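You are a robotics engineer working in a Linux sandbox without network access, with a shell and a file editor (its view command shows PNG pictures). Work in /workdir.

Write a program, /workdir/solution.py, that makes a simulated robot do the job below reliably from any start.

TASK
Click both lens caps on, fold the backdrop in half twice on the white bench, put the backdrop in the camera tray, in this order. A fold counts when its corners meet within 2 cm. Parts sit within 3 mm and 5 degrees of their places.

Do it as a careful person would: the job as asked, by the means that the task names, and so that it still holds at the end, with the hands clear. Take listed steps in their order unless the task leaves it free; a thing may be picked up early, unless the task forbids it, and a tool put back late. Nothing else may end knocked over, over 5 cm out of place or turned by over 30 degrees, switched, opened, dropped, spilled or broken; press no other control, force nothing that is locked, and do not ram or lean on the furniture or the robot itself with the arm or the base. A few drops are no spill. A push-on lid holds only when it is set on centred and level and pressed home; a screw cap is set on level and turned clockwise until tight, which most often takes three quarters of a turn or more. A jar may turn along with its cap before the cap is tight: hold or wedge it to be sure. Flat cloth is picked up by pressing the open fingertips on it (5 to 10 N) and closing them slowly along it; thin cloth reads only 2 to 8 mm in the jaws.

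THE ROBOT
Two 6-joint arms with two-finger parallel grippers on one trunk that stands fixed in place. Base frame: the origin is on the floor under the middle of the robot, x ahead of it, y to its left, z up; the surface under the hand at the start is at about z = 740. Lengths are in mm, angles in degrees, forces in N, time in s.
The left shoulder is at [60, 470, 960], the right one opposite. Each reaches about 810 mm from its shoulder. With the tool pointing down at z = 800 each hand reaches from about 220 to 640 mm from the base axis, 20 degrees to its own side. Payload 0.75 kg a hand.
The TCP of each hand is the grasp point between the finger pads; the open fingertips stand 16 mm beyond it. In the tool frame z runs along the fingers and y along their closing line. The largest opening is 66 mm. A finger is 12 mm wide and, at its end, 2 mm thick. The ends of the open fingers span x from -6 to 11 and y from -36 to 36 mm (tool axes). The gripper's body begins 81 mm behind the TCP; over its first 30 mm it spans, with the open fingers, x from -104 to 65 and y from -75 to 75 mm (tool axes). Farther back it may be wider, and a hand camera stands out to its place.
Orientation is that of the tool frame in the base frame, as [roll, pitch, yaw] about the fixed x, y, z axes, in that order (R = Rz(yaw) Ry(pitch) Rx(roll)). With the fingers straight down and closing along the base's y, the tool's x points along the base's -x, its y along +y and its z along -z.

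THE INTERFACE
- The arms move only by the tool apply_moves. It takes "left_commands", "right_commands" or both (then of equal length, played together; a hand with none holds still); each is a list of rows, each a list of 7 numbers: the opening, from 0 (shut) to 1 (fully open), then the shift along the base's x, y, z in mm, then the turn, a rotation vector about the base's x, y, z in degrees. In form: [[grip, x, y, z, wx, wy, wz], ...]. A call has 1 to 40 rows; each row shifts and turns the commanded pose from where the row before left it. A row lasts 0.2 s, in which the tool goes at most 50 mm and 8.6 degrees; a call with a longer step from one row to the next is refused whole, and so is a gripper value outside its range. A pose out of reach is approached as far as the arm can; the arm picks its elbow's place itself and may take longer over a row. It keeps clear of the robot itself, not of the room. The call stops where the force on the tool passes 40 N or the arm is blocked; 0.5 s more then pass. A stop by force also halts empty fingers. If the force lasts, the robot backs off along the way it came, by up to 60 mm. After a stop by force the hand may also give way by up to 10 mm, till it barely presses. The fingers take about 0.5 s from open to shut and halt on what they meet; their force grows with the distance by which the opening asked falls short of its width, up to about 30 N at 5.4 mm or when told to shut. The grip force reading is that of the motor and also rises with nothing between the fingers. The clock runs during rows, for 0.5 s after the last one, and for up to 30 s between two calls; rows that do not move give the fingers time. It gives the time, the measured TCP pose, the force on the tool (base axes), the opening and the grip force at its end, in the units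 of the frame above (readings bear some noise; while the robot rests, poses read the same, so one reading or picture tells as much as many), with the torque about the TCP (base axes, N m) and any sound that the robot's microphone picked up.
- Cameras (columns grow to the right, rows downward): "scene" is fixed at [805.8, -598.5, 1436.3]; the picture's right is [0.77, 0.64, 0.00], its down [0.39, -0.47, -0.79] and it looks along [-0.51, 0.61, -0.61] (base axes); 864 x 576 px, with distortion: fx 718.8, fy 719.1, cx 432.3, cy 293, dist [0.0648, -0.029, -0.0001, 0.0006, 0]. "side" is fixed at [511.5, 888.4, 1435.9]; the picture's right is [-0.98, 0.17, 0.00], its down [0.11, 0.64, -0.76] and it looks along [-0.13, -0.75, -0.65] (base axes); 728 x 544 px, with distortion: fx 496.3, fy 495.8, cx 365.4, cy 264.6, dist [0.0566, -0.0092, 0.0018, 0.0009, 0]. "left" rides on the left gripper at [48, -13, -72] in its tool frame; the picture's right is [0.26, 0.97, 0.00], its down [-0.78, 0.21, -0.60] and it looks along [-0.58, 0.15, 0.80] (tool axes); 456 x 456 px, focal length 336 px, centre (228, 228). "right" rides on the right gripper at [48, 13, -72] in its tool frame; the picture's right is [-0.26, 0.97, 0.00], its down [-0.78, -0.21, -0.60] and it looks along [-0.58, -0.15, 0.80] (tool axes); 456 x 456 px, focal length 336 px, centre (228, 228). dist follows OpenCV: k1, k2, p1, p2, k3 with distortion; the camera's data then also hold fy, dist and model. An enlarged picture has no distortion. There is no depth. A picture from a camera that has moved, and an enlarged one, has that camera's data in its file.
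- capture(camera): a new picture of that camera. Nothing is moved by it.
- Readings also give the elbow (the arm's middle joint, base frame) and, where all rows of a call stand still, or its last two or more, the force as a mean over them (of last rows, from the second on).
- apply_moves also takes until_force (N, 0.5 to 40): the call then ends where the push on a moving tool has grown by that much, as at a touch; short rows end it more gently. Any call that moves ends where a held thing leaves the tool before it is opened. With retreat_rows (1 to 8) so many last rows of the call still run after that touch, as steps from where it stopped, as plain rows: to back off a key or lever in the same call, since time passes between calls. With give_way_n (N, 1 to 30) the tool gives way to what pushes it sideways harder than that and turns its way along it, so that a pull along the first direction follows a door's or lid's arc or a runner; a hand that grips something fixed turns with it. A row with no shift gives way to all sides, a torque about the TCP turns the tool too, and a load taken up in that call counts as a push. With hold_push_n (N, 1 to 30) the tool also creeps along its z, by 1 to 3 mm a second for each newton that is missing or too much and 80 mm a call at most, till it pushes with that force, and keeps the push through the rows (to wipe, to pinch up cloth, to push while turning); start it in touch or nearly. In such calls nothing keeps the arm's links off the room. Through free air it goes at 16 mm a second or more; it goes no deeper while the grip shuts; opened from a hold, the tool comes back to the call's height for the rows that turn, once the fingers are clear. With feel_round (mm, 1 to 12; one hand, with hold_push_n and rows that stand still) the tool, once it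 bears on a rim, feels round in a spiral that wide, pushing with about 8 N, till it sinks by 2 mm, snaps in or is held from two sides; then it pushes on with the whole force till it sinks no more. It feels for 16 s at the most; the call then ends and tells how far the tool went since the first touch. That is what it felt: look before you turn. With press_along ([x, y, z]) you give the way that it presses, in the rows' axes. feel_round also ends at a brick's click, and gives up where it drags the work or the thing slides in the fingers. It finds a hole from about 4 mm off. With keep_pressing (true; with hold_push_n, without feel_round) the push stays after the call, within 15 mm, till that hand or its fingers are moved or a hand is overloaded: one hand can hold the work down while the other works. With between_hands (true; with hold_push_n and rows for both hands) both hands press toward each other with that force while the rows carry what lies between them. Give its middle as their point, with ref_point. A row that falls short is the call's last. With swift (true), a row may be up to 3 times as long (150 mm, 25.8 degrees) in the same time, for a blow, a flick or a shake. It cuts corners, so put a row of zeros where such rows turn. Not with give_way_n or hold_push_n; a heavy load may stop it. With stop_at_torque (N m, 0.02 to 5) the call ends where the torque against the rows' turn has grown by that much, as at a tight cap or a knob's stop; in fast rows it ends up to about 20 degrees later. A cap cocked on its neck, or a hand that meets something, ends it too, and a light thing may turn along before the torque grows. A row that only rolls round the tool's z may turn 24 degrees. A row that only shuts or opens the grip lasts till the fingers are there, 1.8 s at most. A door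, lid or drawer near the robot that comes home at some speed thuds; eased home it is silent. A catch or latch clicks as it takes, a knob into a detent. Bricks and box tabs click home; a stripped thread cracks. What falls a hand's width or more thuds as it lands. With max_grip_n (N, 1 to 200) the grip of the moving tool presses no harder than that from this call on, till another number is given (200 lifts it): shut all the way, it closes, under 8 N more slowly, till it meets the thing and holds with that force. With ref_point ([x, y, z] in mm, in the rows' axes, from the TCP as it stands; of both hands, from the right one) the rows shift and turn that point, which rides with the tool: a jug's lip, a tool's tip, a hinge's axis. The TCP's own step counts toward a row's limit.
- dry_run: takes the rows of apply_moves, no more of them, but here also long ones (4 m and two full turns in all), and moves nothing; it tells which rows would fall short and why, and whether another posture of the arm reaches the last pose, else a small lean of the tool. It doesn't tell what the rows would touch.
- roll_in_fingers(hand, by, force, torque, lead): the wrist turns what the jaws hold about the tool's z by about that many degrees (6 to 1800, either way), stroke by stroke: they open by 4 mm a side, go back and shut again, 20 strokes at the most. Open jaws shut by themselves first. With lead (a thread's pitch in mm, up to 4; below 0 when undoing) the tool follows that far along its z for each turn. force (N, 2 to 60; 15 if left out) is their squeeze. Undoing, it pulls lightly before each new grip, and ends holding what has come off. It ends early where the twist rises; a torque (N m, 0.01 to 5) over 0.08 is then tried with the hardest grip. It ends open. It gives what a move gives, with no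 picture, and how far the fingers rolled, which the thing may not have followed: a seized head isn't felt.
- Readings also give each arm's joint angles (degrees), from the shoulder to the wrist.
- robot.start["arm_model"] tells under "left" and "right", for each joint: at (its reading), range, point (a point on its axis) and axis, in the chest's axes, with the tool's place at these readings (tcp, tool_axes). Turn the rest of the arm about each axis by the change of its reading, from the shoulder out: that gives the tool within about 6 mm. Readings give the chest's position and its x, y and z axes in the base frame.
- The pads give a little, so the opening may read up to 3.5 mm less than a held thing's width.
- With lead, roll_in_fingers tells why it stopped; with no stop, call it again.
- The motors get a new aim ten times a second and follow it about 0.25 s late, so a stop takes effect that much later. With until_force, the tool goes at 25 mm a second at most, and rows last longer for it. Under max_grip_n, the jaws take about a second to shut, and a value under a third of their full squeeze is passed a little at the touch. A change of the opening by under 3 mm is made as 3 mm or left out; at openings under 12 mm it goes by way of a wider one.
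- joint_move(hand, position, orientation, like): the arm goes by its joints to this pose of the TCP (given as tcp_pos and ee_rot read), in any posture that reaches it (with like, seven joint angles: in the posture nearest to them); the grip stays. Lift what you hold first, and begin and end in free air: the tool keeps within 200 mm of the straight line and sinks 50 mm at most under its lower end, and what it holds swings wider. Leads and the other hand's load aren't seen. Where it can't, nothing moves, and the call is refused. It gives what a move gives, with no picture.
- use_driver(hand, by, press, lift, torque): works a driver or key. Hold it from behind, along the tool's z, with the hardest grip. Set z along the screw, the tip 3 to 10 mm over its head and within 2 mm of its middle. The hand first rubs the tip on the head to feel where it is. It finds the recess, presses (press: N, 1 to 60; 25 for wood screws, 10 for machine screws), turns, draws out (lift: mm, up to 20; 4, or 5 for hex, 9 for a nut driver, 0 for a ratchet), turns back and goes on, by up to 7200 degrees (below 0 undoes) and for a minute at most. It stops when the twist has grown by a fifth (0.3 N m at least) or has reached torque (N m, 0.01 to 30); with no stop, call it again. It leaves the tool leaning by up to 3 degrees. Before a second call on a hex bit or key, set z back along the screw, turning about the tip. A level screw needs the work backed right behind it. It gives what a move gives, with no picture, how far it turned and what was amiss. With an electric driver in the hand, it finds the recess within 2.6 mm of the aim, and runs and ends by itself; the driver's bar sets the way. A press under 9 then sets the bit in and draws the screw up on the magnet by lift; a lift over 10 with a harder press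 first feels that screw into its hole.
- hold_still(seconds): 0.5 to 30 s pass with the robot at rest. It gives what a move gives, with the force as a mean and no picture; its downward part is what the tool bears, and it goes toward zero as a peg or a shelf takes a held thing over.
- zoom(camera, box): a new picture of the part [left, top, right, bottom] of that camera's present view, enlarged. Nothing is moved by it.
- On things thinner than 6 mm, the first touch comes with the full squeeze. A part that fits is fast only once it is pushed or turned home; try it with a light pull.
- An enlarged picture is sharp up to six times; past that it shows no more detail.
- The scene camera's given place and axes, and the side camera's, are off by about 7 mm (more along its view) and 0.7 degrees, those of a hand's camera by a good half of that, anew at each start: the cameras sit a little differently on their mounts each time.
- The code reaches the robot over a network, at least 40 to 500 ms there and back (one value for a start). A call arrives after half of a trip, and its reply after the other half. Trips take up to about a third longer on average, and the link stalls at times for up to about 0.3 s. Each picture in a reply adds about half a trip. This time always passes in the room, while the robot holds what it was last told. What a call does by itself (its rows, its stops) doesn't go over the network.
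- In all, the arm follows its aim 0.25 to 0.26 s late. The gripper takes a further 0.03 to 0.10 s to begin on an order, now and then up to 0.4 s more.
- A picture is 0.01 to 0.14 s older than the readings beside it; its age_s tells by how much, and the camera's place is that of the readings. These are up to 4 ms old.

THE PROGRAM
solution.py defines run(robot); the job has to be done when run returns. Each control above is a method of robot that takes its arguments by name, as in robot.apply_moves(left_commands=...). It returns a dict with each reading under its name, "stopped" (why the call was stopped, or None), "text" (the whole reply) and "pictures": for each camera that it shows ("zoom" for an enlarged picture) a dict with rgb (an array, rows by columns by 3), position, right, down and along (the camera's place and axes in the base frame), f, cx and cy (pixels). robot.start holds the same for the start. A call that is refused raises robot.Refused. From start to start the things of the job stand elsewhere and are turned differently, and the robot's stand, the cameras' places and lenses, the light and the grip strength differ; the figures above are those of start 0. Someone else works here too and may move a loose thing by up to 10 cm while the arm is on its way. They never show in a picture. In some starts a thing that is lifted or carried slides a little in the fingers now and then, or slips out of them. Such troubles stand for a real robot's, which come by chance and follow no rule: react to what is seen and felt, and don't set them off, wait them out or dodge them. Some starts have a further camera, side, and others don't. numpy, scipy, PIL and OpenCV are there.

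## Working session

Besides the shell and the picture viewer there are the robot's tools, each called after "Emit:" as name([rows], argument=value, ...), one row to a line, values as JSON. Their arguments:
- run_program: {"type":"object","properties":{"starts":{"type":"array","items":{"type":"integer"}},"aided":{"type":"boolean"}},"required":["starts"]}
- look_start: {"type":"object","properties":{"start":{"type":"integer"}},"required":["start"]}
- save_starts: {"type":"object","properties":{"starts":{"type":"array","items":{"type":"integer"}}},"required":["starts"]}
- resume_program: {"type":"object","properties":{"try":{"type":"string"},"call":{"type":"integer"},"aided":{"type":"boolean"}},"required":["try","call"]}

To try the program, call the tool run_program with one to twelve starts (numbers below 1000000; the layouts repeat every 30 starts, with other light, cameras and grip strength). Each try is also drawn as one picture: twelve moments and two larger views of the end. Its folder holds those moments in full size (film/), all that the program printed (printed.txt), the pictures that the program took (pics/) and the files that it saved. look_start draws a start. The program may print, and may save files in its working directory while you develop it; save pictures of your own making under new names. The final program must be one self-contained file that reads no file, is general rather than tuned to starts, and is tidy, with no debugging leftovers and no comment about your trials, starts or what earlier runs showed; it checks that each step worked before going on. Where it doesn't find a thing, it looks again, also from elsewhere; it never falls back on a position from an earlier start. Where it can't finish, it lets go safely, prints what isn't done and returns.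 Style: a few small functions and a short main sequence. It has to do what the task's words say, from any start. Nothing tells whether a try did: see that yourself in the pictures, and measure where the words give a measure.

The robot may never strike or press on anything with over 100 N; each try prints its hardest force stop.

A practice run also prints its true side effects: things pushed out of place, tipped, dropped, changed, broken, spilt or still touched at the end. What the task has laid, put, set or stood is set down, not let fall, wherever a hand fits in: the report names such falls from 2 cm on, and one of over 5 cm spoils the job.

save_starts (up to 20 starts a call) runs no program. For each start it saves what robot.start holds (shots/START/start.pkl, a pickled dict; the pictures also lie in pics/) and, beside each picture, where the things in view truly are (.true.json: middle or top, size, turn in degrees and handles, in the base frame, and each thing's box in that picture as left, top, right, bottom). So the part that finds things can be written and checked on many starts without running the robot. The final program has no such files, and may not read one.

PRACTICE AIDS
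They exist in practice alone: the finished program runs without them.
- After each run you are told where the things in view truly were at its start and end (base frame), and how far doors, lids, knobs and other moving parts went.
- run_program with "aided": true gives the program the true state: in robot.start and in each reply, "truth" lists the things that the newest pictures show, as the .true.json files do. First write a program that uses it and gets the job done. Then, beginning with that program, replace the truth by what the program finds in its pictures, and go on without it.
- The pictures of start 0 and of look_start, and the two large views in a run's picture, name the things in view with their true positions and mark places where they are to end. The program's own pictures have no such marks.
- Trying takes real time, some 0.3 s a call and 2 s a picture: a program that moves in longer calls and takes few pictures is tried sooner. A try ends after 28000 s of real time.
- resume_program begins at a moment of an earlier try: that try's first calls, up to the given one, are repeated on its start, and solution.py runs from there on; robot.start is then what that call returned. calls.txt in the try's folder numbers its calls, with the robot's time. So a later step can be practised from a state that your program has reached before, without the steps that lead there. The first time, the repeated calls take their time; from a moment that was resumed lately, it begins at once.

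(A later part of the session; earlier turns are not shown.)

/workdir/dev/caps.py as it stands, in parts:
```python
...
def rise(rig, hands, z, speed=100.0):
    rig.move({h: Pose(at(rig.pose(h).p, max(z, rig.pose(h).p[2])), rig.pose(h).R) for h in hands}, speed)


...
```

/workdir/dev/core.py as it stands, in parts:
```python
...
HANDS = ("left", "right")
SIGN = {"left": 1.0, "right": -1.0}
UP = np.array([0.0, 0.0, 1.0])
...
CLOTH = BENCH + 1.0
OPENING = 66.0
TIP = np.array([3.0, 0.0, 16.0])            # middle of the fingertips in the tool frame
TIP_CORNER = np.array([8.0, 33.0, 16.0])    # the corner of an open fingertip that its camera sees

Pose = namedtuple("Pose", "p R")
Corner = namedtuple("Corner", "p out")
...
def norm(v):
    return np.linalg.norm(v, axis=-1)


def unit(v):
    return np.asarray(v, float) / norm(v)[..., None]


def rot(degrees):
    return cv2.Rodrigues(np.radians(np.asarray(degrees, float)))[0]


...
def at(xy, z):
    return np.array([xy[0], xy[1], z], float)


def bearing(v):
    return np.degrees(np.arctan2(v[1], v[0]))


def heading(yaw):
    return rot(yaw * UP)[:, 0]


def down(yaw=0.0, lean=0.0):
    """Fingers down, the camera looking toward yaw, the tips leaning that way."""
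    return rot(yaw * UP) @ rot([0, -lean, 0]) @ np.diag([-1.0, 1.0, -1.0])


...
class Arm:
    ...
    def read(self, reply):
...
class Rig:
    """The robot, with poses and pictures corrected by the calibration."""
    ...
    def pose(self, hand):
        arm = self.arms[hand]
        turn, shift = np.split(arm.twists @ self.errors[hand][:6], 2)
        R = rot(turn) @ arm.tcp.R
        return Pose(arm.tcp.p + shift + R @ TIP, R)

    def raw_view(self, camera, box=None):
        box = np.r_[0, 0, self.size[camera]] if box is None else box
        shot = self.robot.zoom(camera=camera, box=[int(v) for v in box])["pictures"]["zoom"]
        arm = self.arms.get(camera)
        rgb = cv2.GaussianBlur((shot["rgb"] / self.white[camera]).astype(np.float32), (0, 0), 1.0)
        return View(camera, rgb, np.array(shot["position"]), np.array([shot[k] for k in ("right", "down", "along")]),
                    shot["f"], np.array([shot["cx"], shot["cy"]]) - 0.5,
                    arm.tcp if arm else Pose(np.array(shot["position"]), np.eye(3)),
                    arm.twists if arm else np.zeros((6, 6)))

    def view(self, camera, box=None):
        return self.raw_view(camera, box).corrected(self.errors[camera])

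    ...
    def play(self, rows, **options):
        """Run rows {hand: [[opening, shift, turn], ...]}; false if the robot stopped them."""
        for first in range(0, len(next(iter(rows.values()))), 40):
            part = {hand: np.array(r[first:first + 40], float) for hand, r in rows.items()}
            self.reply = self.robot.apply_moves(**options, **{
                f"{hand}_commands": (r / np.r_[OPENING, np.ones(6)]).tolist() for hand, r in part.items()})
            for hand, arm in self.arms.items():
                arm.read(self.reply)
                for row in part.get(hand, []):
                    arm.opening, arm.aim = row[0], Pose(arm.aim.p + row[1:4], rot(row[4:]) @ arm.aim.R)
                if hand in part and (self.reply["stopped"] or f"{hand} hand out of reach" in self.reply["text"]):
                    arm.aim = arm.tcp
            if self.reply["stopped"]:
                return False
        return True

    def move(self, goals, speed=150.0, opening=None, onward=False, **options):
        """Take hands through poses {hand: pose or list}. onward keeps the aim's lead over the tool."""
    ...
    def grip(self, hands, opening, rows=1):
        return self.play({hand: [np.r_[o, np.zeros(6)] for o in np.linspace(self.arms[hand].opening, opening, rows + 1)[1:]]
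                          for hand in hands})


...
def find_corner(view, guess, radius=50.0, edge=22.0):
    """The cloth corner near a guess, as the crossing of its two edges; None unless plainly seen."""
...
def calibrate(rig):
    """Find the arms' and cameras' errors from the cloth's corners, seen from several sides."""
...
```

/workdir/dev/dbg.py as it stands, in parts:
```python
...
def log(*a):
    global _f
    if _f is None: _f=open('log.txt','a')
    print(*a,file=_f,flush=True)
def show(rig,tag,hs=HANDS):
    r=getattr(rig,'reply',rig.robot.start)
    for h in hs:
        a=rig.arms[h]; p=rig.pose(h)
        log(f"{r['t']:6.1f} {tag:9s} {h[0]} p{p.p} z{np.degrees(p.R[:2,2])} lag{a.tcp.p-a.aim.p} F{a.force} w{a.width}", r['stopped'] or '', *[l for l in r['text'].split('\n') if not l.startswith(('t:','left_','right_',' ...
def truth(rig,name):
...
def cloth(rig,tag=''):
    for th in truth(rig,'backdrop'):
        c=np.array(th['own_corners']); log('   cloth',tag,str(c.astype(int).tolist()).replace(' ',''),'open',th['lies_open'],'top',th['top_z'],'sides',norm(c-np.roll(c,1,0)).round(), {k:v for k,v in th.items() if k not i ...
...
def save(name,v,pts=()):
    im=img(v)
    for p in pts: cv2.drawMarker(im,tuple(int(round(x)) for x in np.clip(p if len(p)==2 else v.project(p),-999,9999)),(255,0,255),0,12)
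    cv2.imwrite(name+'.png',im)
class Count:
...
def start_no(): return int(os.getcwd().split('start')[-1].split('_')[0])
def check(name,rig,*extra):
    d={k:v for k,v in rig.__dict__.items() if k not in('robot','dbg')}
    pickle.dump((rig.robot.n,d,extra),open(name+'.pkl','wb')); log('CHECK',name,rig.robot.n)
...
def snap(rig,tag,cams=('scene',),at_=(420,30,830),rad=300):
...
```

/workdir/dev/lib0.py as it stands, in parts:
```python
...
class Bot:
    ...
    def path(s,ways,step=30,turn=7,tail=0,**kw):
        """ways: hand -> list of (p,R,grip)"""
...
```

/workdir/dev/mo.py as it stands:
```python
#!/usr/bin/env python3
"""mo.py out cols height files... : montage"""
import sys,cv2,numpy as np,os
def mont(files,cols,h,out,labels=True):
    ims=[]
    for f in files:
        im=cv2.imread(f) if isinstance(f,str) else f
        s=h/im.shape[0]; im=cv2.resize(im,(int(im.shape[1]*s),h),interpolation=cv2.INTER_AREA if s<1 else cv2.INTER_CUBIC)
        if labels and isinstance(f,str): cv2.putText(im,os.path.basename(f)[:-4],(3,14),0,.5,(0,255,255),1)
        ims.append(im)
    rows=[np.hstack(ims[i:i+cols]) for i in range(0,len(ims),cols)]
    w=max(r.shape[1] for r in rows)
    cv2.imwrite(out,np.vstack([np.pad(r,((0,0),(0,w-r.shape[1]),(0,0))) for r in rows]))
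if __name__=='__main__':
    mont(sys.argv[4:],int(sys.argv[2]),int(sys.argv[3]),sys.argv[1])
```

```bash
cd /workdir
python3 - <<'EOF'
s=open('/workdir/dev/core.py').read()
s=s.replace('''            for hand, arm in self.arms.items():
                arm.read(self.reply)
                for row in part.get(hand, []):
                    arm.opening, arm.aim = row[0], Pose(arm.aim.p + row[1:4], rot(row[4:]) @ arm.aim.R)
                if hand in part and (self.reply["stopped"] or f"{hand} hand out of reach" in self.reply["text"]):
                    arm.aim = arm.tcp
            if self.reply["stopped"]:
                return False''','''            cut = self.reply["stopped"] or "out of reach" in self.reply["text"]
            for hand, arm in self.arms.items():
                arm.read(self.reply)
                for row in part.get(hand, []):
                    arm.opening, arm.aim = row[0], arm.tcp if cut else Pose(arm.aim.p + row[1:4], rot(row[4:]) @ arm.aim.R)
            if cut:
                return False''')
s=s.replace('''    def raw_view(self''','''    def leaned(self, hand, p, R):
        """The pose with the least lean, away from the shoulder, at which the arm reaches p."""
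        away = p - self.arms[hand].shoulder
        axis = unit(np.cross(away, UP))
        turns = (rot(axis * lean) @ R for lean in range(0, 60, 2))
        return Pose(p, next((Q for Q in turns if norm(away - WRIST * Q[:, 2]) < REACH), R))

    def raw_view(self''')
s=s.replace('''TIP_CORNER =''','''WRIST, REACH = 216.0, 570.0                 # fingertips to wrist, and wrist to shoulder at the most
TIP_CORNER =''',1)
open('/workdir/dev/core.py','w').write(s)
s=open('/workdir/dev/dbg.py').read()
s=s.replace("'left joints','right joints'))])","'left joints','right joints','stops so'))])").replace(", r['stopped'] or '', *[",", *[l[:150] for l in [").replace("'stops so'))])","'stops so'))]])")
open('/workdir/dev/dbg.py','w').write(s)
EOF
cat > dev/cloth.py <<'EOF'
from caps import *
from dbg import log, show, save, snap, cloth, truth

def press(rig, goals, opening=48, depth=5):
    rig.move({h: Pose(g.p + 25 * UP, g.R) for h, g in goals.items()}, speed=80, opening=opening)
    for height, speed in ((18, 30), (9, 30), (-depth, 18)):
        rig.move({h: Pose(g.p + height * UP, g.R) for h, g in goals.items()}, speed, onward=True)
    show(rig, 'press', goals)
    if not rig.grip(list(goals), 0, 6): rig.grip(list(goals), 0)

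def flatten(rig, cs):
    cor=dict(left=cs[0],right=cs[1]); span=44; op=span+6
    def gp(h,c):
        s=SIGN[h]; b=bearing(c.out); top=heading(b+s*135); side=heading(b-s*135)
        return Pose(c.p+(span-op/2)*side+15*top,down(bearing(top)))
    rig.move({h:Pose(gp(h,c).p+80*UP,gp(h,c).R) for h,c in cor.items()},opening=OPENING)
    cor={h:find_corner(rig.view(h),c) or c for h,c in cor.items()}
    g={h:gp(h,c) for h,c in cor.items()}
    press(rig,g,op)
    rig.move({h:Pose(v.p+80*UP,v.R) for h,v in g.items()},speed=80); show(rig,'up')
    rig.move(P(rig,480,260,170),speed=150); rig.move(P(rig,560,335,190),speed=100);  rig.move(P(rig,625,320,190),speed=80); show(rig,'hang'); cloth(rig,'hang')
    rig.move(P(rig,500,170,190),speed=100); cloth(rig)
    rig.move(P(rig,380,60),speed=100); cloth(rig)
    rig.move(P(rig,320,30),speed=60); show(rig,'low'); cloth(rig)
    rig.grip(HANDS,50,2)
    rise(rig,HANDS,900); snap(rig,'flat',('scene',),(450,20,760),300)

def P(rig,x,z,w=190): return {h:rig.leaned(h,np.array([x,25+SIGN[h]*w,740+z]),down(-90*SIGN[h])) for h in HANDS}
EOF
cat > solution.py <<'EOF'
import sys; sys.path.insert(0,'/workdir/dev')
from dbg import *
from cloth import *
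VAR={2:(48,5),4:(48,10),7:(62,5),10:(62,10),13:(54,5),17:(54,10)}
def run(robot):
    op2,depth=VAR[start_no()]; log(op2,depth)
    rig=Rig(Count(robot)); cs=calibrate(rig); check('cal',rig,cs)
    flatten(rig,cs)
    T=cloth(rig); check('flat',rig)
    rig.move(P(rig,520,170,150),opening=OPENING)
    V={h:rig.view(h) for h in HANDS}
    side={'left':unit(at(T[0]-T[3],0)),'right':unit(at(T[1]-T[2],0))}; far=dict(left=T[3],right=T[2])
    g={}
    rig.move(P(rig,540,170,240),opening=OPENING)
    for h in HANDS:
        v=V[h+'2']=rig.view(h); c=find_corner(v,Corner(at(far[h],CLOTH),heading(45*SIGN[h]))); save('corner'+h,v); log('far corner',c and c.p-far[h])
        inw=rot(90*SIGN[h]*UP)@side[h]
        g[h]=Pose((c.p if c else at(far[h],CLOTH))+163*side[h]+16*inw,down(bearing(inw)))
    rig.move({h:Pose(v.p+80*UP,v.R) for h,v in g.items()})
    press(rig,g,op2,depth); show(rig,'shut'); log('   off',*[rig.pose(h).p-g[h].p for h in HANDS]); snap(rig,'shut',HANDS)
    rig.move({h:Pose(v.p+80*UP,v.R) for h,v in g.items()},speed=80); show(rig,'up'); cloth(rig)
    rig.move(P(rig,470,180,188),speed=80); show(rig,'hang'); snap(rig,'hang2',('scene',)+HANDS,(450,20,850),300)
    rig.move(P(rig,390,90,188),speed=80); cloth(rig)
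    rig.move(P(rig,320,30,188),speed=60); rig.move(P(rig,295,15,188),speed=40); show(rig,'low'); cloth(rig)
    rig.grip(HANDS,30,2); cloth(rig)
    rise(rig,HANDS,860); snap(rig,'fold1',('scene',)+HANDS,(400,20,760),260)
    T=cloth(rig); log('RES',op2,depth,T[0]-T[3],T[1]-T[2]); check('fold1',rig)
EOF
```

```text
(no output)
```

Emit:
run_program(starts=[2,4,7,10,13,17], aided=true)

```text
start 2: the program ran to its end; ended at 90 s after 64 calls; force stops 0; side effects: none; picture: runs/015_start2/film.png
truly, at the start (base frame, mm): lens cap middle [368.0, -241.0, 747.0], turned -97.0 degrees; lens cap middle [296.0, -319.0, 747.0], turned -55.0 degrees; backdrop middle [495.0, 29.0, 751.0], its own corners [[350.0, 154.0, 741.0], [403.0, -125.0, 741.0], [639.0, -96.0, 741.0], [592.0, 188.0, 741.0]], 53% lying open; white bench top [595.0, 470.0, 740.0], turned -90.0 degrees; backdrop tray top [465.0, 405.0, 744.0], turned -90.0 degrees; camera tray middle [465.0, 405.0, 757.0], turned -90.0 degrees
truly, at the end (base frame, mm): lens cap middle [368.0, -241.0, 747.0], turned -97.0 degrees; lens cap middle [296.0, -319.0, 747.0], turned -55.0 degrees; backdrop middle [350.0, 22.0, 742.0], its own corners [[423.0, 227.0, 741.0], [407.0, -154.0, 741.0], [428.0, -180.0, 741.0], [434.0, 217.0, 742.0]], 53% lying open; white bench top [595.0, 470.0, 740.0], turned -90.0 degrees; backdrop tray top [465.0, 405.0, 744.0], turned -90.0 degrees; camera tray middle [465.0, 405.0, 757.0], turned -90.0 degrees

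start 4: the program ran to its end; ended at 93 s after 64 calls; force stops 0; side effects: none; picture: runs/015_start4/film.png
truly, at the start (base frame, mm): lens cap middle [350.0, -252.0, 747.0], turned -69.0 degrees; lens cap middle [290.0, -349.0, 747.0], turned -94.0 degrees; backdrop middle [495.0, 29.0, 751.0], its own corners [[350.0, 154.0, 741.0], [403.0, -125.0, 741.0], [639.0, -96.0, 741.0], [592.0, 188.0, 741.0]], 53% lying open; white bench top [595.0, 470.0, 740.0], turned -90.0 degrees; backdrop tray top [465.0, 405.0, 744.0], turned -90.0 degrees; camera tray middle [465.0, 405.0, 757.0], turned -90.0 degrees
truly, at the end (base frame, mm): lens cap middle [350.0, -252.0, 747.0], turned -69.0 degrees; lens cap middle [290.0, -349.0, 747.0], turned -94.0 degrees; backdrop middle [355.0, 20.0, 742.0], its own corners [[421.0, 232.0, 741.0], [427.0, -164.0, 749.0], [434.0, -180.0, 750.0], [436.0, 218.0, 743.0]], 54% lying open; white bench top [595.0, 470.0, 740.0], turned -90.0 degrees; backdrop tray top [465.0, 405.0, 744.0], turned -90.0 degrees; camera tray middle [465.0, 405.0, 757.0], turned -90.0 degrees; test slug middle [395.0, 640.0, 752.0], turned -90.0 degrees

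start 7: the program ran to its end; ended at 109 s after 64 calls; force stops 0; side effects: none; picture: runs/015_start7/film.png
truly, at the start (base frame, mm): lens cap middle [380.0, -228.0, 747.0], turned -55.0 degrees; lens cap middle [288.0, -302.0, 747.0], turned -90.0 degrees; backdrop middle [495.0, 29.0, 751.0], its own corners [[350.0, 154.0, 741.0], [403.0, -125.0, 741.0], [639.0, -96.0, 741.0], [592.0, 188.0, 741.0]], 53% lying open; white bench top [595.0, 470.0, 740.0], turned -90.0 degrees; backdrop tray top [465.0, 405.0, 744.0], turned -90.0 degrees; camera tray middle [465.0, 405.0, 757.0], turned -90.0 degrees
truly, at the end (base frame, mm): lens cap middle [380.0, -228.0, 747.0], turned -55.0 degrees; lens cap middle [288.0, -302.0, 747.0], turned -90.0 degrees; backdrop middle [353.0, 12.0, 742.0], its own corners [[440.0, 216.0, 741.0], [422.0, -169.0, 752.0], [426.0, -183.0, 756.0], [419.0, 215.0, 743.0]], 51% lying open; white bench top [595.0, 470.0, 740.0], turned -90.0 degrees; backdrop tray top [465.0, 405.0, 744.0], turned -90.0 degrees; camera tray middle [465.0, 405.0, 757.0], turned -90.0 degrees

start 10: the program ran to its end; ended at 112 s after 64 calls; force stops 0; side effects: none; picture: runs/015_start10/film.png
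truly, at the start (base frame, mm): lens cap middle [332.0, -256.0, 747.0], turned -95.0 degrees; lens cap middle [372.0, -370.0, 747.0], turned -89.0 degrees; backdrop middle [495.0, 29.0, 751.0], its own corners [[350.0, 154.0, 741.0], [403.0, -125.0, 741.0], [639.0, -96.0, 741.0], [592.0, 188.0, 741.0]], 53% lying open; white bench top [595.0, 470.0, 740.0], turned -90.0 degrees; backdrop tray top [465.0, 405.0, 744.0], turned -90.0 degrees
truly, at the end (base frame, mm): lens cap middle [332.0, -256.0, 747.0], turned -95.0 degrees; lens cap middle [372.0, -370.0, 747.0], turned -89.0 degrees; backdrop middle [398.0, -32.0, 749.0], its own corners [[471.0, 172.0, 741.0], [425.0, -209.0, 751.0], [412.0, -243.0, 744.0], [477.0, 143.0, 743.0]], 40% lying open; white bench top [595.0, 470.0, 740.0], turned -90.0 degrees; backdrop tray top [465.0, 405.0, 744.0], turned -90.0 degrees; camera tray middle [465.0, 405.0, 757.0], turned -90.0 degrees

start 13: the program ran to its end; ended at 82 s after 64 calls; force stops 0; side effects: none; picture: runs/015_start13/film.png
truly, at the start (base frame, mm): lens cap middle [357.0, -236.0, 747.0], turned -69.0 degrees; lens cap middle [336.0, -313.0, 747.0], turned -108.0 degrees; backdrop middle [495.0, 29.0, 751.0], its own corners [[350.0, 154.0, 741.0], [403.0, -125.0, 741.0], [639.0, -96.0, 741.0], [592.0, 188.0, 741.0]], 53% lying open; white bench top [595.0, 470.0, 740.0], turned -90.0 degrees; backdrop tray top [465.0, 405.0, 744.0], turned -90.0 degrees; camera tray middle [465.0, 405.0, 757.0], turned -90.0 degrees
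truly, at the end (base frame, mm): lens cap middle [357.0, -236.0, 747.0], turned -69.0 degrees; lens cap middle [336.0, -313.0, 747.0], turned -108.0 degrees; backdrop middle [349.0, 15.0, 742.0], its own corners [[418.0, 223.0, 741.0], [406.0, -161.0, 741.0], [428.0, -183.0, 742.0], [433.0, 211.0, 742.0]], 52% lying open; white bench top [595.0, 470.0, 740.0], turned -90.0 degrees; backdrop tray top [465.0, 405.0, 744.0], turned -90.0 degrees; camera tray middle [465.0, 405.0, 757.0], turned -90.0 degrees

start 17: the program ran to its end; ended at 99 s after 65 calls; force stops 0; side effects: none; picture: runs/015_start17/film.png
truly, at the start (base frame, mm): lens cap middle [319.0, -245.0, 747.0], turned -89.0 degrees; lens cap middle [333.0, -362.0, 747.0], turned -90.0 degrees; backdrop middle [495.0, 29.0, 751.0], its own corners [[350.0, 154.0, 741.0], [403.0, -125.0, 741.0], [639.0, -96.0, 741.0], [592.0, 188.0, 741.0]], 53% lying open; white bench top [595.0, 470.0, 740.0], turned -90.0 degrees; backdrop tray top [465.0, 405.0, 744.0], turned -90.0 degrees; camera tray middle [465.0, 405.0, 757.0], turned -90.0 degrees
truly, at the end (base frame, mm): lens cap middle [319.0, -245.0, 747.0], turned -89.0 degrees; lens cap middle [333.0, -362.0, 747.0], turned -90.0 degrees; backdrop middle [366.0, 9.0, 743.0], its own corners [[405.0, 225.0, 741.0], [426.0, -163.0, 744.0], [443.0, -204.0, 741.0], [483.0, 194.0, 741.0]], 59% lying open; white bench top [595.0, 470.0, 740.0], turned -90.0 degrees; backdrop tray top [465.0, 405.0, 744.0], turned -90.0 degrees; camera tray middle [465.0, 405.0, 757.0], turned -90.0 degrees
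```

```bash
cd /workdir && for s in 2 4 7 10 13 17; do echo; grep -E " up  |cloth (flat|hang|shut)|far corner|  off|RES|stopped|reach" runs/015_start$s/log.txt | sed -E 's/z\[[^]]*\] lag\[[^]]*\] //; s/  +/ /g' | cut -c1-130; done; python3 dev/mo.py dev/o.png 6 300 $(for n in s01_flat_sc s02_shut_ri s02_shut_le s04_fold1_sc; do for s in 2 4 7 10 13 17; do  echo runs/015_start$s/$n.png; done; done)
```

```text
 37.0 up l p[370.5 148.3 805. ] F[-1.2 0.5 -6.3] w2.4
 37.0 up r p[ 415.8 -108.5 800.9] F[-1.8 -1. -5.5] w2.2
 cloth hang [[611,213,1060],[604,-171,1060],[628,-190,767],[626,207,766]] open 0.11 top 1079.0 sides [294. 384. 295. 397.] 
 cloth flat [[269,216,741],[263,-166,759],[585,-202,741],[604,198,741]] open 1.0 top 763.0 sides [335. 382. 325. 400.] 
far corner [8. 2.9 0. ]
far corner [9.1 3.9 0. ]
 off [ 3.4 -4.6 2.1] [2.1 4. 3.5]
 cloth shut [[299,221,741],[285,-170,749],[569,-202,741],[594,200,741]] open 0.91 top 759.0 sides [296. 391. 286. 403.] 
 76.4 up l p[438.2 199. 804.9] F[-2.7 -1.7 -6.3] w2.4
 76.4 up r p[ 422.6 -166.9 804.7] F[-2.1 0.3 -5.6] w2.2
 cloth hang2 [[469,224,755],[454,-164,759],[461,-184,757],[480,215,749]] open 0.1 top 921.0 sides [ 15. 388. 21. 400.] 
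RES 48 5 [-11. 10. -1.] [-21. 26. 0.]

 37.8 up l p[358.4 145. 808.2] F[-0.7 0.5 -6. ] w2.5
 37.8 up r p[ 409.1 -109.6 800.8] F[-1.1 -1.8 -6.6] w2.5
 cloth hang [[624,221,1054],[613,-164,1059],[628,-184,763],[647,211,760]] open 0.12 top 1073.0 sides [295. 385. 297. 395.] 
 cloth flat [[281,232,741],[272,-152,741],[591,-195,741],[613,204,742]] open 1.0 top 753.0 sides [333. 384. 322. 400.] 
far corner [-1.6 0.7 -1. ]
far corner [0.4 1.9 0. ]
 off [ 4.2 -3.5 0.2] [3.2 7.3 3.1]
 cloth shut [[309,234,741],[295,-158,741],[572,-195,741],[600,206,742]] open 0.91 top 760.0 sides [292. 392. 279. 402.] 
 78.9 up l p[436.6 206.4 807.5] F[-0.9 -1. -5.3] w2.2
 78.9 up r p[ 422.6 -161.2 802.5] F[-1.6 -0.8 -5.6] w2.2
 cloth hang2 [[459,229,759],[469,-160,758],[467,-180,751],[475,216,751]] open 0.09 top 920.0 sides [ 22. 389. 21. 396.] 
RES 48 10 [-15. 14. -2.] [-7. 16. -1.]

 48.1 up l p[360.5 148.6 809.1] F[ 0.2 -0.4 -5.4] w2.2
 48.1 up r p[ 407.2 -108. 798.6] F[ 0.1 0.9 -4.9] w2.0
 cloth hang [[627,217,1054],[614,-166,1063],[628,-196,767],[652,202,760]] open 0.12 top 1073.0 sides [295. 383. 298. 399.] 
 cloth flat [[282,227,741],[269,-157,744],[591,-201,741],[612,199,741]] open 1.0 top 755.0 sides [331. 384. 325. 401.] 
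far corner [-1.8 5. 0. ]
far corner [1.2 6.7 0. ]
 off [ 4.2 -1.8 0.7] [2.5 4.1 1.9]
 cloth shut [[301,224,741],[295,-162,741],[570,-198,741],[586,204,741]] open 0.88 top 758.0 sides [286. 386. 277. 402.] 
 92.6 up l p[436.1 201. 807.1] F[-0.2 -4.2 -6.5] w2.2
 92.6 up r p[ 422.5 -157.6 804.1] F[-0.3 4. -5.3] w2.4
 cloth hang2 [[460,211,742],[466,-172,760],[469,-185,758],[490,205,768]] open 0.08 top 920.0 sides [ 40. 383. 13. 391.] 
RES 62 5 [21. 1. -2.] [-4. 14. -4.]

 46.7 up l p[364.4 144. 808.7] F[-1.6 1.1 -5.9] w2.2
 46.7 up r p[ 408.9 -111.4 800.7] F[-0.9 -1.1 -5. ] w2.3
 cloth hang [[620,217,1063],[611,-169,1062],[637,-184,765],[646,213,770]] open 0.13 top 1081.0 sides [294. 386. 299. 397.] 
 cloth flat [[282,230,741],[271,-154,742],[591,-196,741],[612,204,741]] open 1.0 top 753.0 sides [331. 384. 323. 401.] 
far corner [-0.5 0.9 0. ]
far corner [1.7 3.2 0. ]
 off [ 2. -3.9 -0.9] [4.2 5. 0.1]
 cloth shut [[307,228,741],[304,-163,741],[559,-201,741],[600,199,741]] open 0.87 top 762.0 sides [294. 391. 258. 402.] 
 94.3 up l p[435.9 200.1 808.8] F[-1.4 -3.5 -5.4] w2.9
 94.3 up r p[ 421.2 -156.6 804. ] F[-1.2 3.3 -5.4] w2.2
 cloth hang2 [[455,215,759],[469,-168,767],[464,-201,779],[463,197,752]] open 0.08 top 926.0 sides [ 21. 383. 35. 399.] 
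RES 62 10 [-6. 29. -2.] [13. 34. 7.]

 32.7 up l p[368.5 144.4 806.8] F[-1.3 1. -5.4] w2.2
 32.7 up r p[ 413.7 -107.5 799.6] F[-0.1 -0.2 -5.3] w2.5
 cloth hang [[616,220,1062],[610,-165,1059],[636,-181,766],[629,215,768]] open 0.11 top 1081.0 sides [294. 385. 295. 396.] 
 cloth flat [[270,218,741],[261,-167,750],[587,-197,741],[603,204,741]] open 1.0 top 756.0 sides [333. 385. 328. 401.] 
far corner [ 5.7 -0.3 0. ]
far corner [6.3 2.9 0. ]
 off [ 1.7 -2.6 0.9] [2.7 4. 1.8]
 cloth shut [[297,221,741],[283,-170,750],[571,-198,741],[587,203,741]] open 0.91 top 764.0 sides [291. 391. 289. 401.] 
 69.3 up l p[433.4 197.6 806.2] F[-0.8 -2.6 -5.8] w2.2
 69.3 up r p[ 422.1 -165.8 804.4] F[-0.2 3. -5.5] w2.1
 cloth hang2 [[448,221,759],[451,-166,763],[465,-182,761],[469,206,752]] open 0.09 top 924.0 sides [ 27. 387. 21. 388.] 
RES 54 5 [-15. 12. -1.] [-22. 22. -1.]

 42.2 up l p[358. 143.4 805.5] F[-0.2 1. -5.6] w2.7
 42.2 up r p[ 410.1 -108.9 803.5] F[-1. -2. -5.5] w1.9
 cloth hang [[633,218,1055],[625,-165,1064],[665,-189,771],[663,206,761]] open 0.13 top 1075.0 sides [296. 383. 297. 395.] 
 cloth flat [[291,220,741],[289,-160,741],[607,-196,741],[560,182,741]] open 0.98 top 759.0 sides [272. 380. 320. 381.] 
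far corner [26. 13.4 0. ]
far corner [-2.9 2.5 0. ]
 off [ 5.5 -4.4 1.2] [4.5 5.7 2.5]
 cloth shut [[323,223,741],[308,-168,741],[581,-197,741],[554,179,741]] open 0.88 top 759.0 sides [235. 391. 275. 377.] 
 84.3 up l p[416.4 203. 807.9] F[-0.6 1.1 -6.8] w2.7
 84.3 up r p[ 441.1 -160.6 807.2] F[ 4.3 4.5 -5.2] w2.3
 cloth hang2 [[489,232,800],[471,-152,763],[477,-200,761],[530,196,741]] open 0.16 top 923.0 sides [ 80. 386. 48. 400.] 
RES 54 10 [-78. 31. 0.] [-17. 41. 3.]
```

View /workdir/dev/o.png

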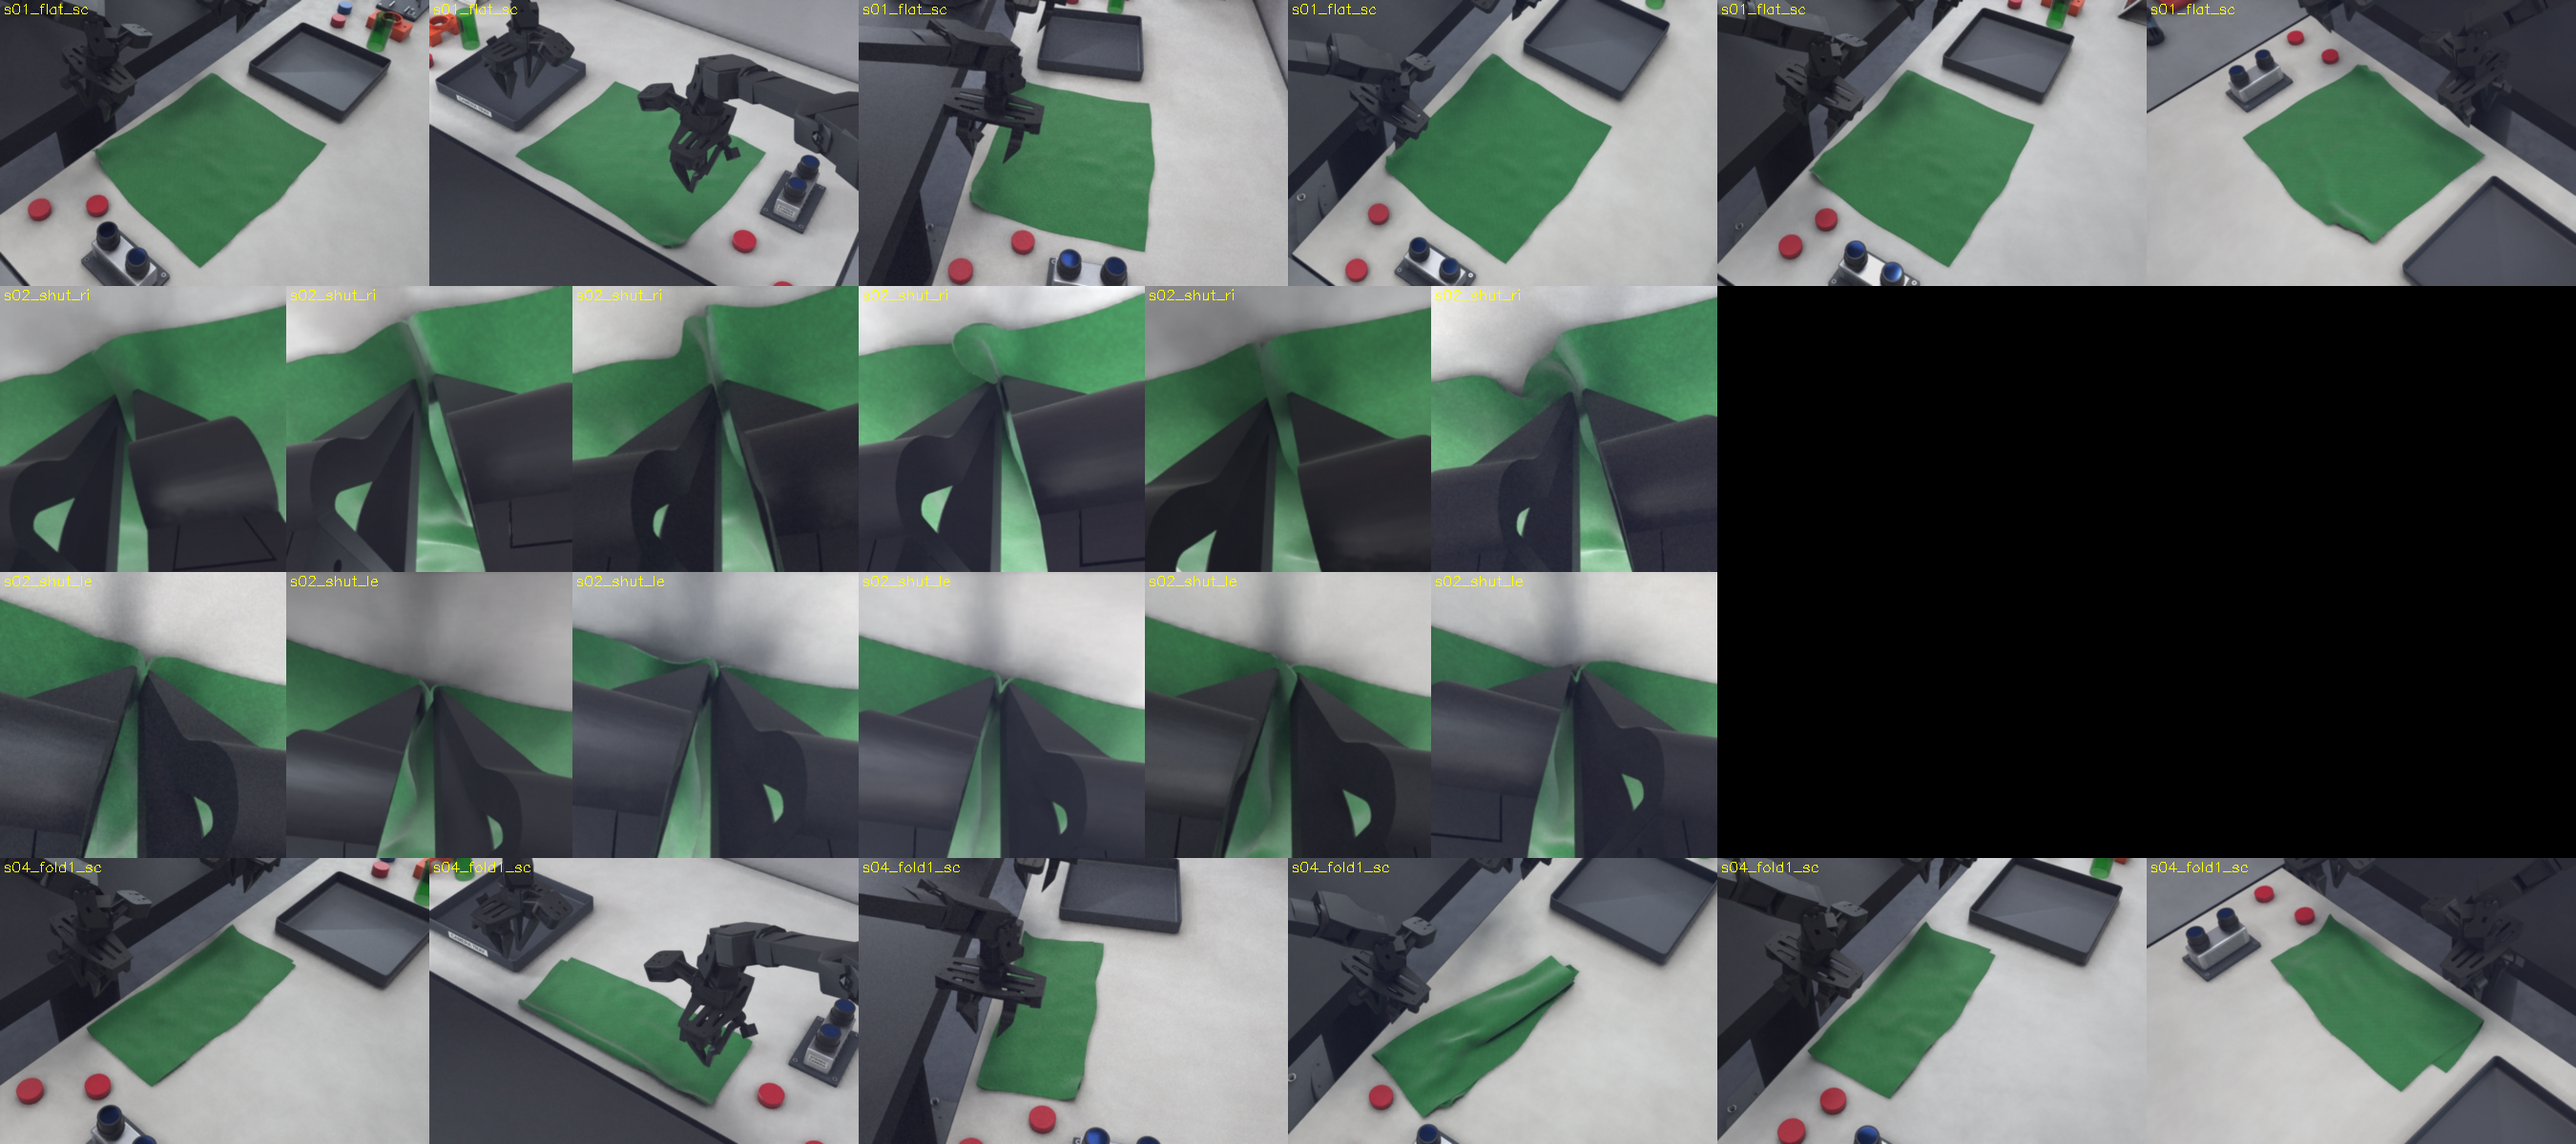

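```bash
cd /workdir && python3 - <<'EOF'
import sys; sys.path.insert(0,'dev')
import cv2
from mo import mont
R='runs/015_start%d/%s.png'
im=lambda s,n:cv2.imread(R%(s,n))
print(im(4,'s01_flat_sc').shape)
mont([R%(4,'s01_flat_sc'),R%(4,'s03_hang2_sc'),R%(13,'s03_hang2_sc'),R%(17,'s01_flat_sc'),R%(2,'s04_fold1_ri'),R%(13,'s04_fold1_ri'),R%(4,'s04_fold1_ri'),R%(2,'s04_fold1_le'),R%(7,'s04_fold1_le'),R%(13,'s04_fold1_le')],5,420,'dev/o.png')
EOF
grep -A12 "hang2" runs/015_start10/log.txt | cut -c1-220 | head -8
```

```text
(576, 864, 3)
   cloth hang2 [[455,215,759],[469,-168,767],[464,-201,779],[463,197,752]] open 0.08 top 926.0 sides [ 21. 383.  35. 399.] 
   cloth  [[469,173,741],[455,-207,754],[448,-243,760],[476,150,743]] open 0.21 top 890.0 sides [ 24. 380.  37. 394.] 
 106.1 low       l p[294.6 215.5 755. ] z[-0.   0.3] lag[-0.4  2.4 -0. ] F[ 5.9 -5.6 -3.6] w0.0
 106.1 low       r p[ 294.8 -167.4  752.7] z[-0.2 -0.6] lag[-0.1 -4.1 -2.3] F[ 5.4  5.7 -3.9] w2.2
   cloth  [[471,172,741],[423,-209,751],[408,-242,748],[477,144,743]] open 0.38 top 774.0 sides [ 29. 384.  36. 392.] 
   cloth  [[471,172,741],[425,-209,751],[412,-243,744],[477,143,743]] open 0.4 top 774.0 sides [ 30. 384.  37. 391.] 
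   cloth fold1 [[471,172,741],[425,-209,751],[412,-243,744],[477,143,743]] open 0.4 top 774.0 sides [ 30. 384.  37. 391.] 
   cloth  [[471,172,741],[425,-209,751],[412,-243,744],[477,143,743]] open 0.4 top 774.0 sides [ 30. 384.  37. 391.] 
```

View /workdir/dev/o.png

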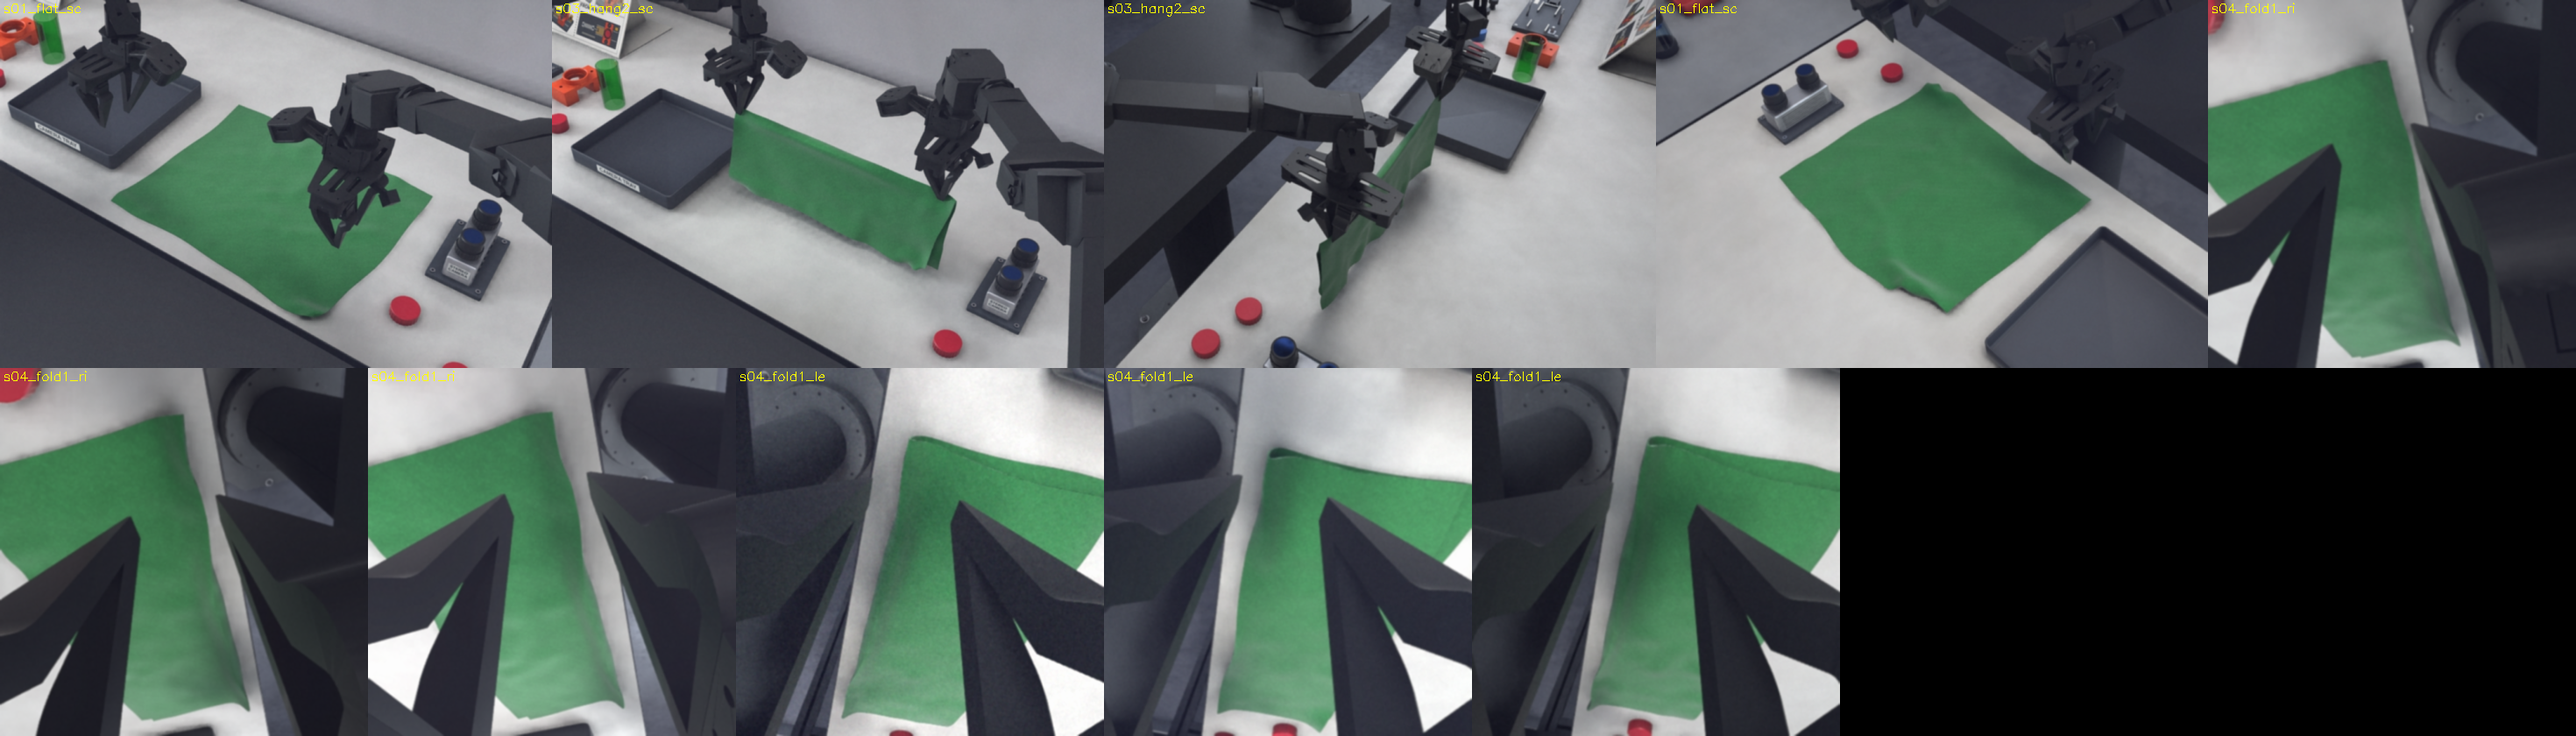

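```bash
cd /workdir && for s in 2 4 17; do sed -n 3,16p runs/015_start$s/log.txt | cut -c1-150; done; python3 dev/mo.py dev/o.png 4 420 runs/015_start4/film/*0[3-6]*.png 2>/dev/null || ls runs/015_start4/film
```

```text
  28.3 press     l p[379.9 137.8 743.1] z[ 0.6 -0.7] lag[-1.6  2.3 10.9] F[-5.9  6.2 12.1] w49.7
  28.3 press     r p[426.2 -98.7 744.7] z[0.6 0.4] lag[-0.7 -0.9 12.4] F[-6.  -6.7 12.5] w49.4
  37.0 up        l p[370.5 148.3 805. ] z[-2.5  1.7] lag[ -7.9   5.6 -15.5] F[-1.2  0.5 -6.3] w2.4
  37.0 up        r p[ 415.8 -108.5  800.9] z[-3.  -1.6] lag[ -8.2  -6.6 -19.6] F[-1.8 -1.  -5.5] w2.2
  42.8 hang      l p[ 617.9  204.9 1066. ] z[ 28.9 -15.2] lag[-5.1 -8.7  4.6] F[ 2.3 -4.6  5.7] w2.4
  42.8 hang      r p[ 615.3 -157.8 1058.5] z[30.3 18.1] lag[-8.4  6.6 -2.4] F[-12.5  -3.5  -4.5] w2.2
   cloth hang [[611,213,1060],[604,-171,1060],[628,-190,767],[626,207,766]] open 0.11 top 1079.0 sides [294. 384. 295. 397.] 
   cloth  [[492,221,911],[491,-170,918],[604,-194,741],[608,198,741]] open 0.43 top 931.0 sides [207. 391. 211. 392.] 
   cloth  [[367,222,795],[366,-172,802],[600,-195,741],[608,198,741]] open 0.76 top 815.0 sides [248. 394. 243. 393.] 
  49.8 low       l p[316.1 209.6 771.3] z[-1.8 -1.2] lag[-3.  -3.5  1.1] F[  7.9 -14.1  -4.4] w2.4
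  49.8 low       r p[ 313.9 -161.4  769.4] z[-1.9  0.7] lag[-5.2  3.1 -0.6] F[ 7.3 16.7 -2.9] w2.2
   cloth  [[307,222,769],[307,-172,777],[589,-201,741],[605,198,741]] open 0.91 top 790.0 sides [300. 394. 286. 399.] 
   cloth flat [[269,216,741],[263,-166,759],[585,-202,741],[604,198,741]] open 1.0 top 763.0 sides [335. 382. 325. 400.] 
   cloth  [[269,216,741],[263,-166,759],[585,-202,741],[604,198,741]] open 1.0 top 763.0 sides [335. 382. 325. 400.] 
  29.0 press     l p[370.6 134.8 741. ] z[ 0.9 -0.4] lag[-2.7  2.6 10.5] F[-2.1  1.   6.4] w49.8
  29.0 press     r p[ 418.2 -101.7  744.1] z[0.4 0.4] lag[ 0.7 -0.2 14.8] F[-3.1 -2.5 13.2] w49.5
  37.8 up        l p[358.4 145.  808.2] z[-3.   1.3] lag[ -8.3   7.9 -13.2] F[-0.7  0.5 -6. ] w2.5
  37.8 up        r p[ 409.1 -109.6  800.8] z[-2.9 -2. ] lag[ -7.8  -5.1 -20. ] F[-1.1 -1.8 -6.6] w2.5
  43.8 hang      l p[ 619.4  207.1 1060.3] z[ 28.4 -14.7] lag[-5.8 -8.7  1.3] F[-11.9   1.4  -4.5] w2.5
  43.8 hang      r p[ 616.  -154.4 1056.8] z[30.1 18.6] lag[-8.1  9.6 -3.2] F[-14.8  -2.8  -4.9] w2.0
   cloth hang [[624,221,1054],[613,-164,1059],[628,-184,763],[647,211,760]] open 0.12 top 1073.0 sides [295. 385. 297. 395.] 
   cloth  [[499,223,917],[500,-166,922],[616,-189,741],[618,207,742]] open 0.42 top 936.0 sides [212. 389. 216. 396.] 
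   cloth  [[373,227,797],[375,-166,801],[612,-189,741],[618,207,742]] open 0.77 top 814.0 sides [252. 393. 246. 396.] 
  50.9 low       l p[315.6 211.5 771.3] z[-2.1 -0.4] lag[-4.2 -3.4  1.5] F[  6.5 -15.7  -4.1] w2.5
  50.9 low       r p[ 313.7 -160.1  767.4] z[-1.7  0.7] lag[-5.8  4.7 -2.4] F[ 7.6 16.9 -3.6] w2.0
   cloth  [[317,228,771],[314,-166,776],[595,-195,741],[612,205,742]] open 0.92 top 789.0 sides [297. 394. 285. 400.] 
   cloth flat [[281,232,741],[272,-152,741],[591,-195,741],[613,204,742]] open 1.0 top 753.0 sides [333. 384. 322. 400.] 
   cloth  [[281,232,741],[272,-152,741],[591,-195,741],[613,204,742]] open 1.0 top 753.0 sides [333. 384. 322. 400.] 
  31.6 press     l p[363.  137.7 742.3] z[ 0.5 -0. ] lag[ 1.9  0.7 15.9] F[-1.9  3.7 14.3] w49.8
  31.6 press     r p[ 414.  -101.6  743.3] z[0.5 0.3] lag[-0.8 -0.8 10.1] F[-6.1 -6.9 10.8] w49.8
  42.2 up        l p[358.  143.4 805.5] z[-1.   1.3] lag[ -5.    4.5 -16. ] F[-0.2  1.  -5.6] w2.7
  42.2 up        r p[ 410.1 -108.9  803.5] z[-1.  -1.2] lag[ -2.6  -4.3 -17.6] F[-1.  -2.  -5.5] w1.9
  48.6 hang      l p[ 624.7  206.8 1062.6] z[ 30.5 -14.7] lag[-1.  -7.4  4.4] F[-3.3 -1.1  2.3] w2.7
  48.6 hang      r p[ 624.8 -153.5 1061.6] z[32.  18.3] lag[0.3 9.3 2.1] F[-8.5 -3.  -1.7] w1.9
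   cloth hang [[633,218,1055],[625,-165,1064],[665,-189,771],[663,206,761]] open 0.13 top 1075.0 sides [296. 383. 297. 395.] 
   cloth  [[509,222,920],[507,-169,930],[614,-199,741],[602,183,741]] open 0.39 top 944.0 sides [205. 391. 219. 382.] 
   cloth  [[387,226,794],[385,-167,803],[614,-200,741],[591,184,741]] open 0.74 top 816.0 sides [215. 393. 240. 385.] 
  55.9 low       l p[322.4 209.9 768.7] z[-0.2  0.1] lag[ 1.8 -5.4 -1.1] F[  9.1 -13.7  -4.3] w2.3
  55.9 low       r p[ 321.  -162.3  767.8] z[-0.2 -0. ] lag[ 1.   3.  -2.2] F[ 7.2 13.7 -4. ] w1.9
   cloth  [[329,225,767],[326,-169,776],[608,-196,741],[560,182,741]] open 0.89 top 790.0 sides [236. 394. 285. 381.] 
   cloth flat [[291,220,741],[289,-160,741],[607,-196,741],[560,182,741]] open 0.98 top 759.0 sides [272. 380. 320. 381.] 
   cloth  [[291,220,741],[289,-160,741],[607,-196,741],[560,182,741]] open 0.98 top 759.0 sides [272. 380. 320. 381.] 
```

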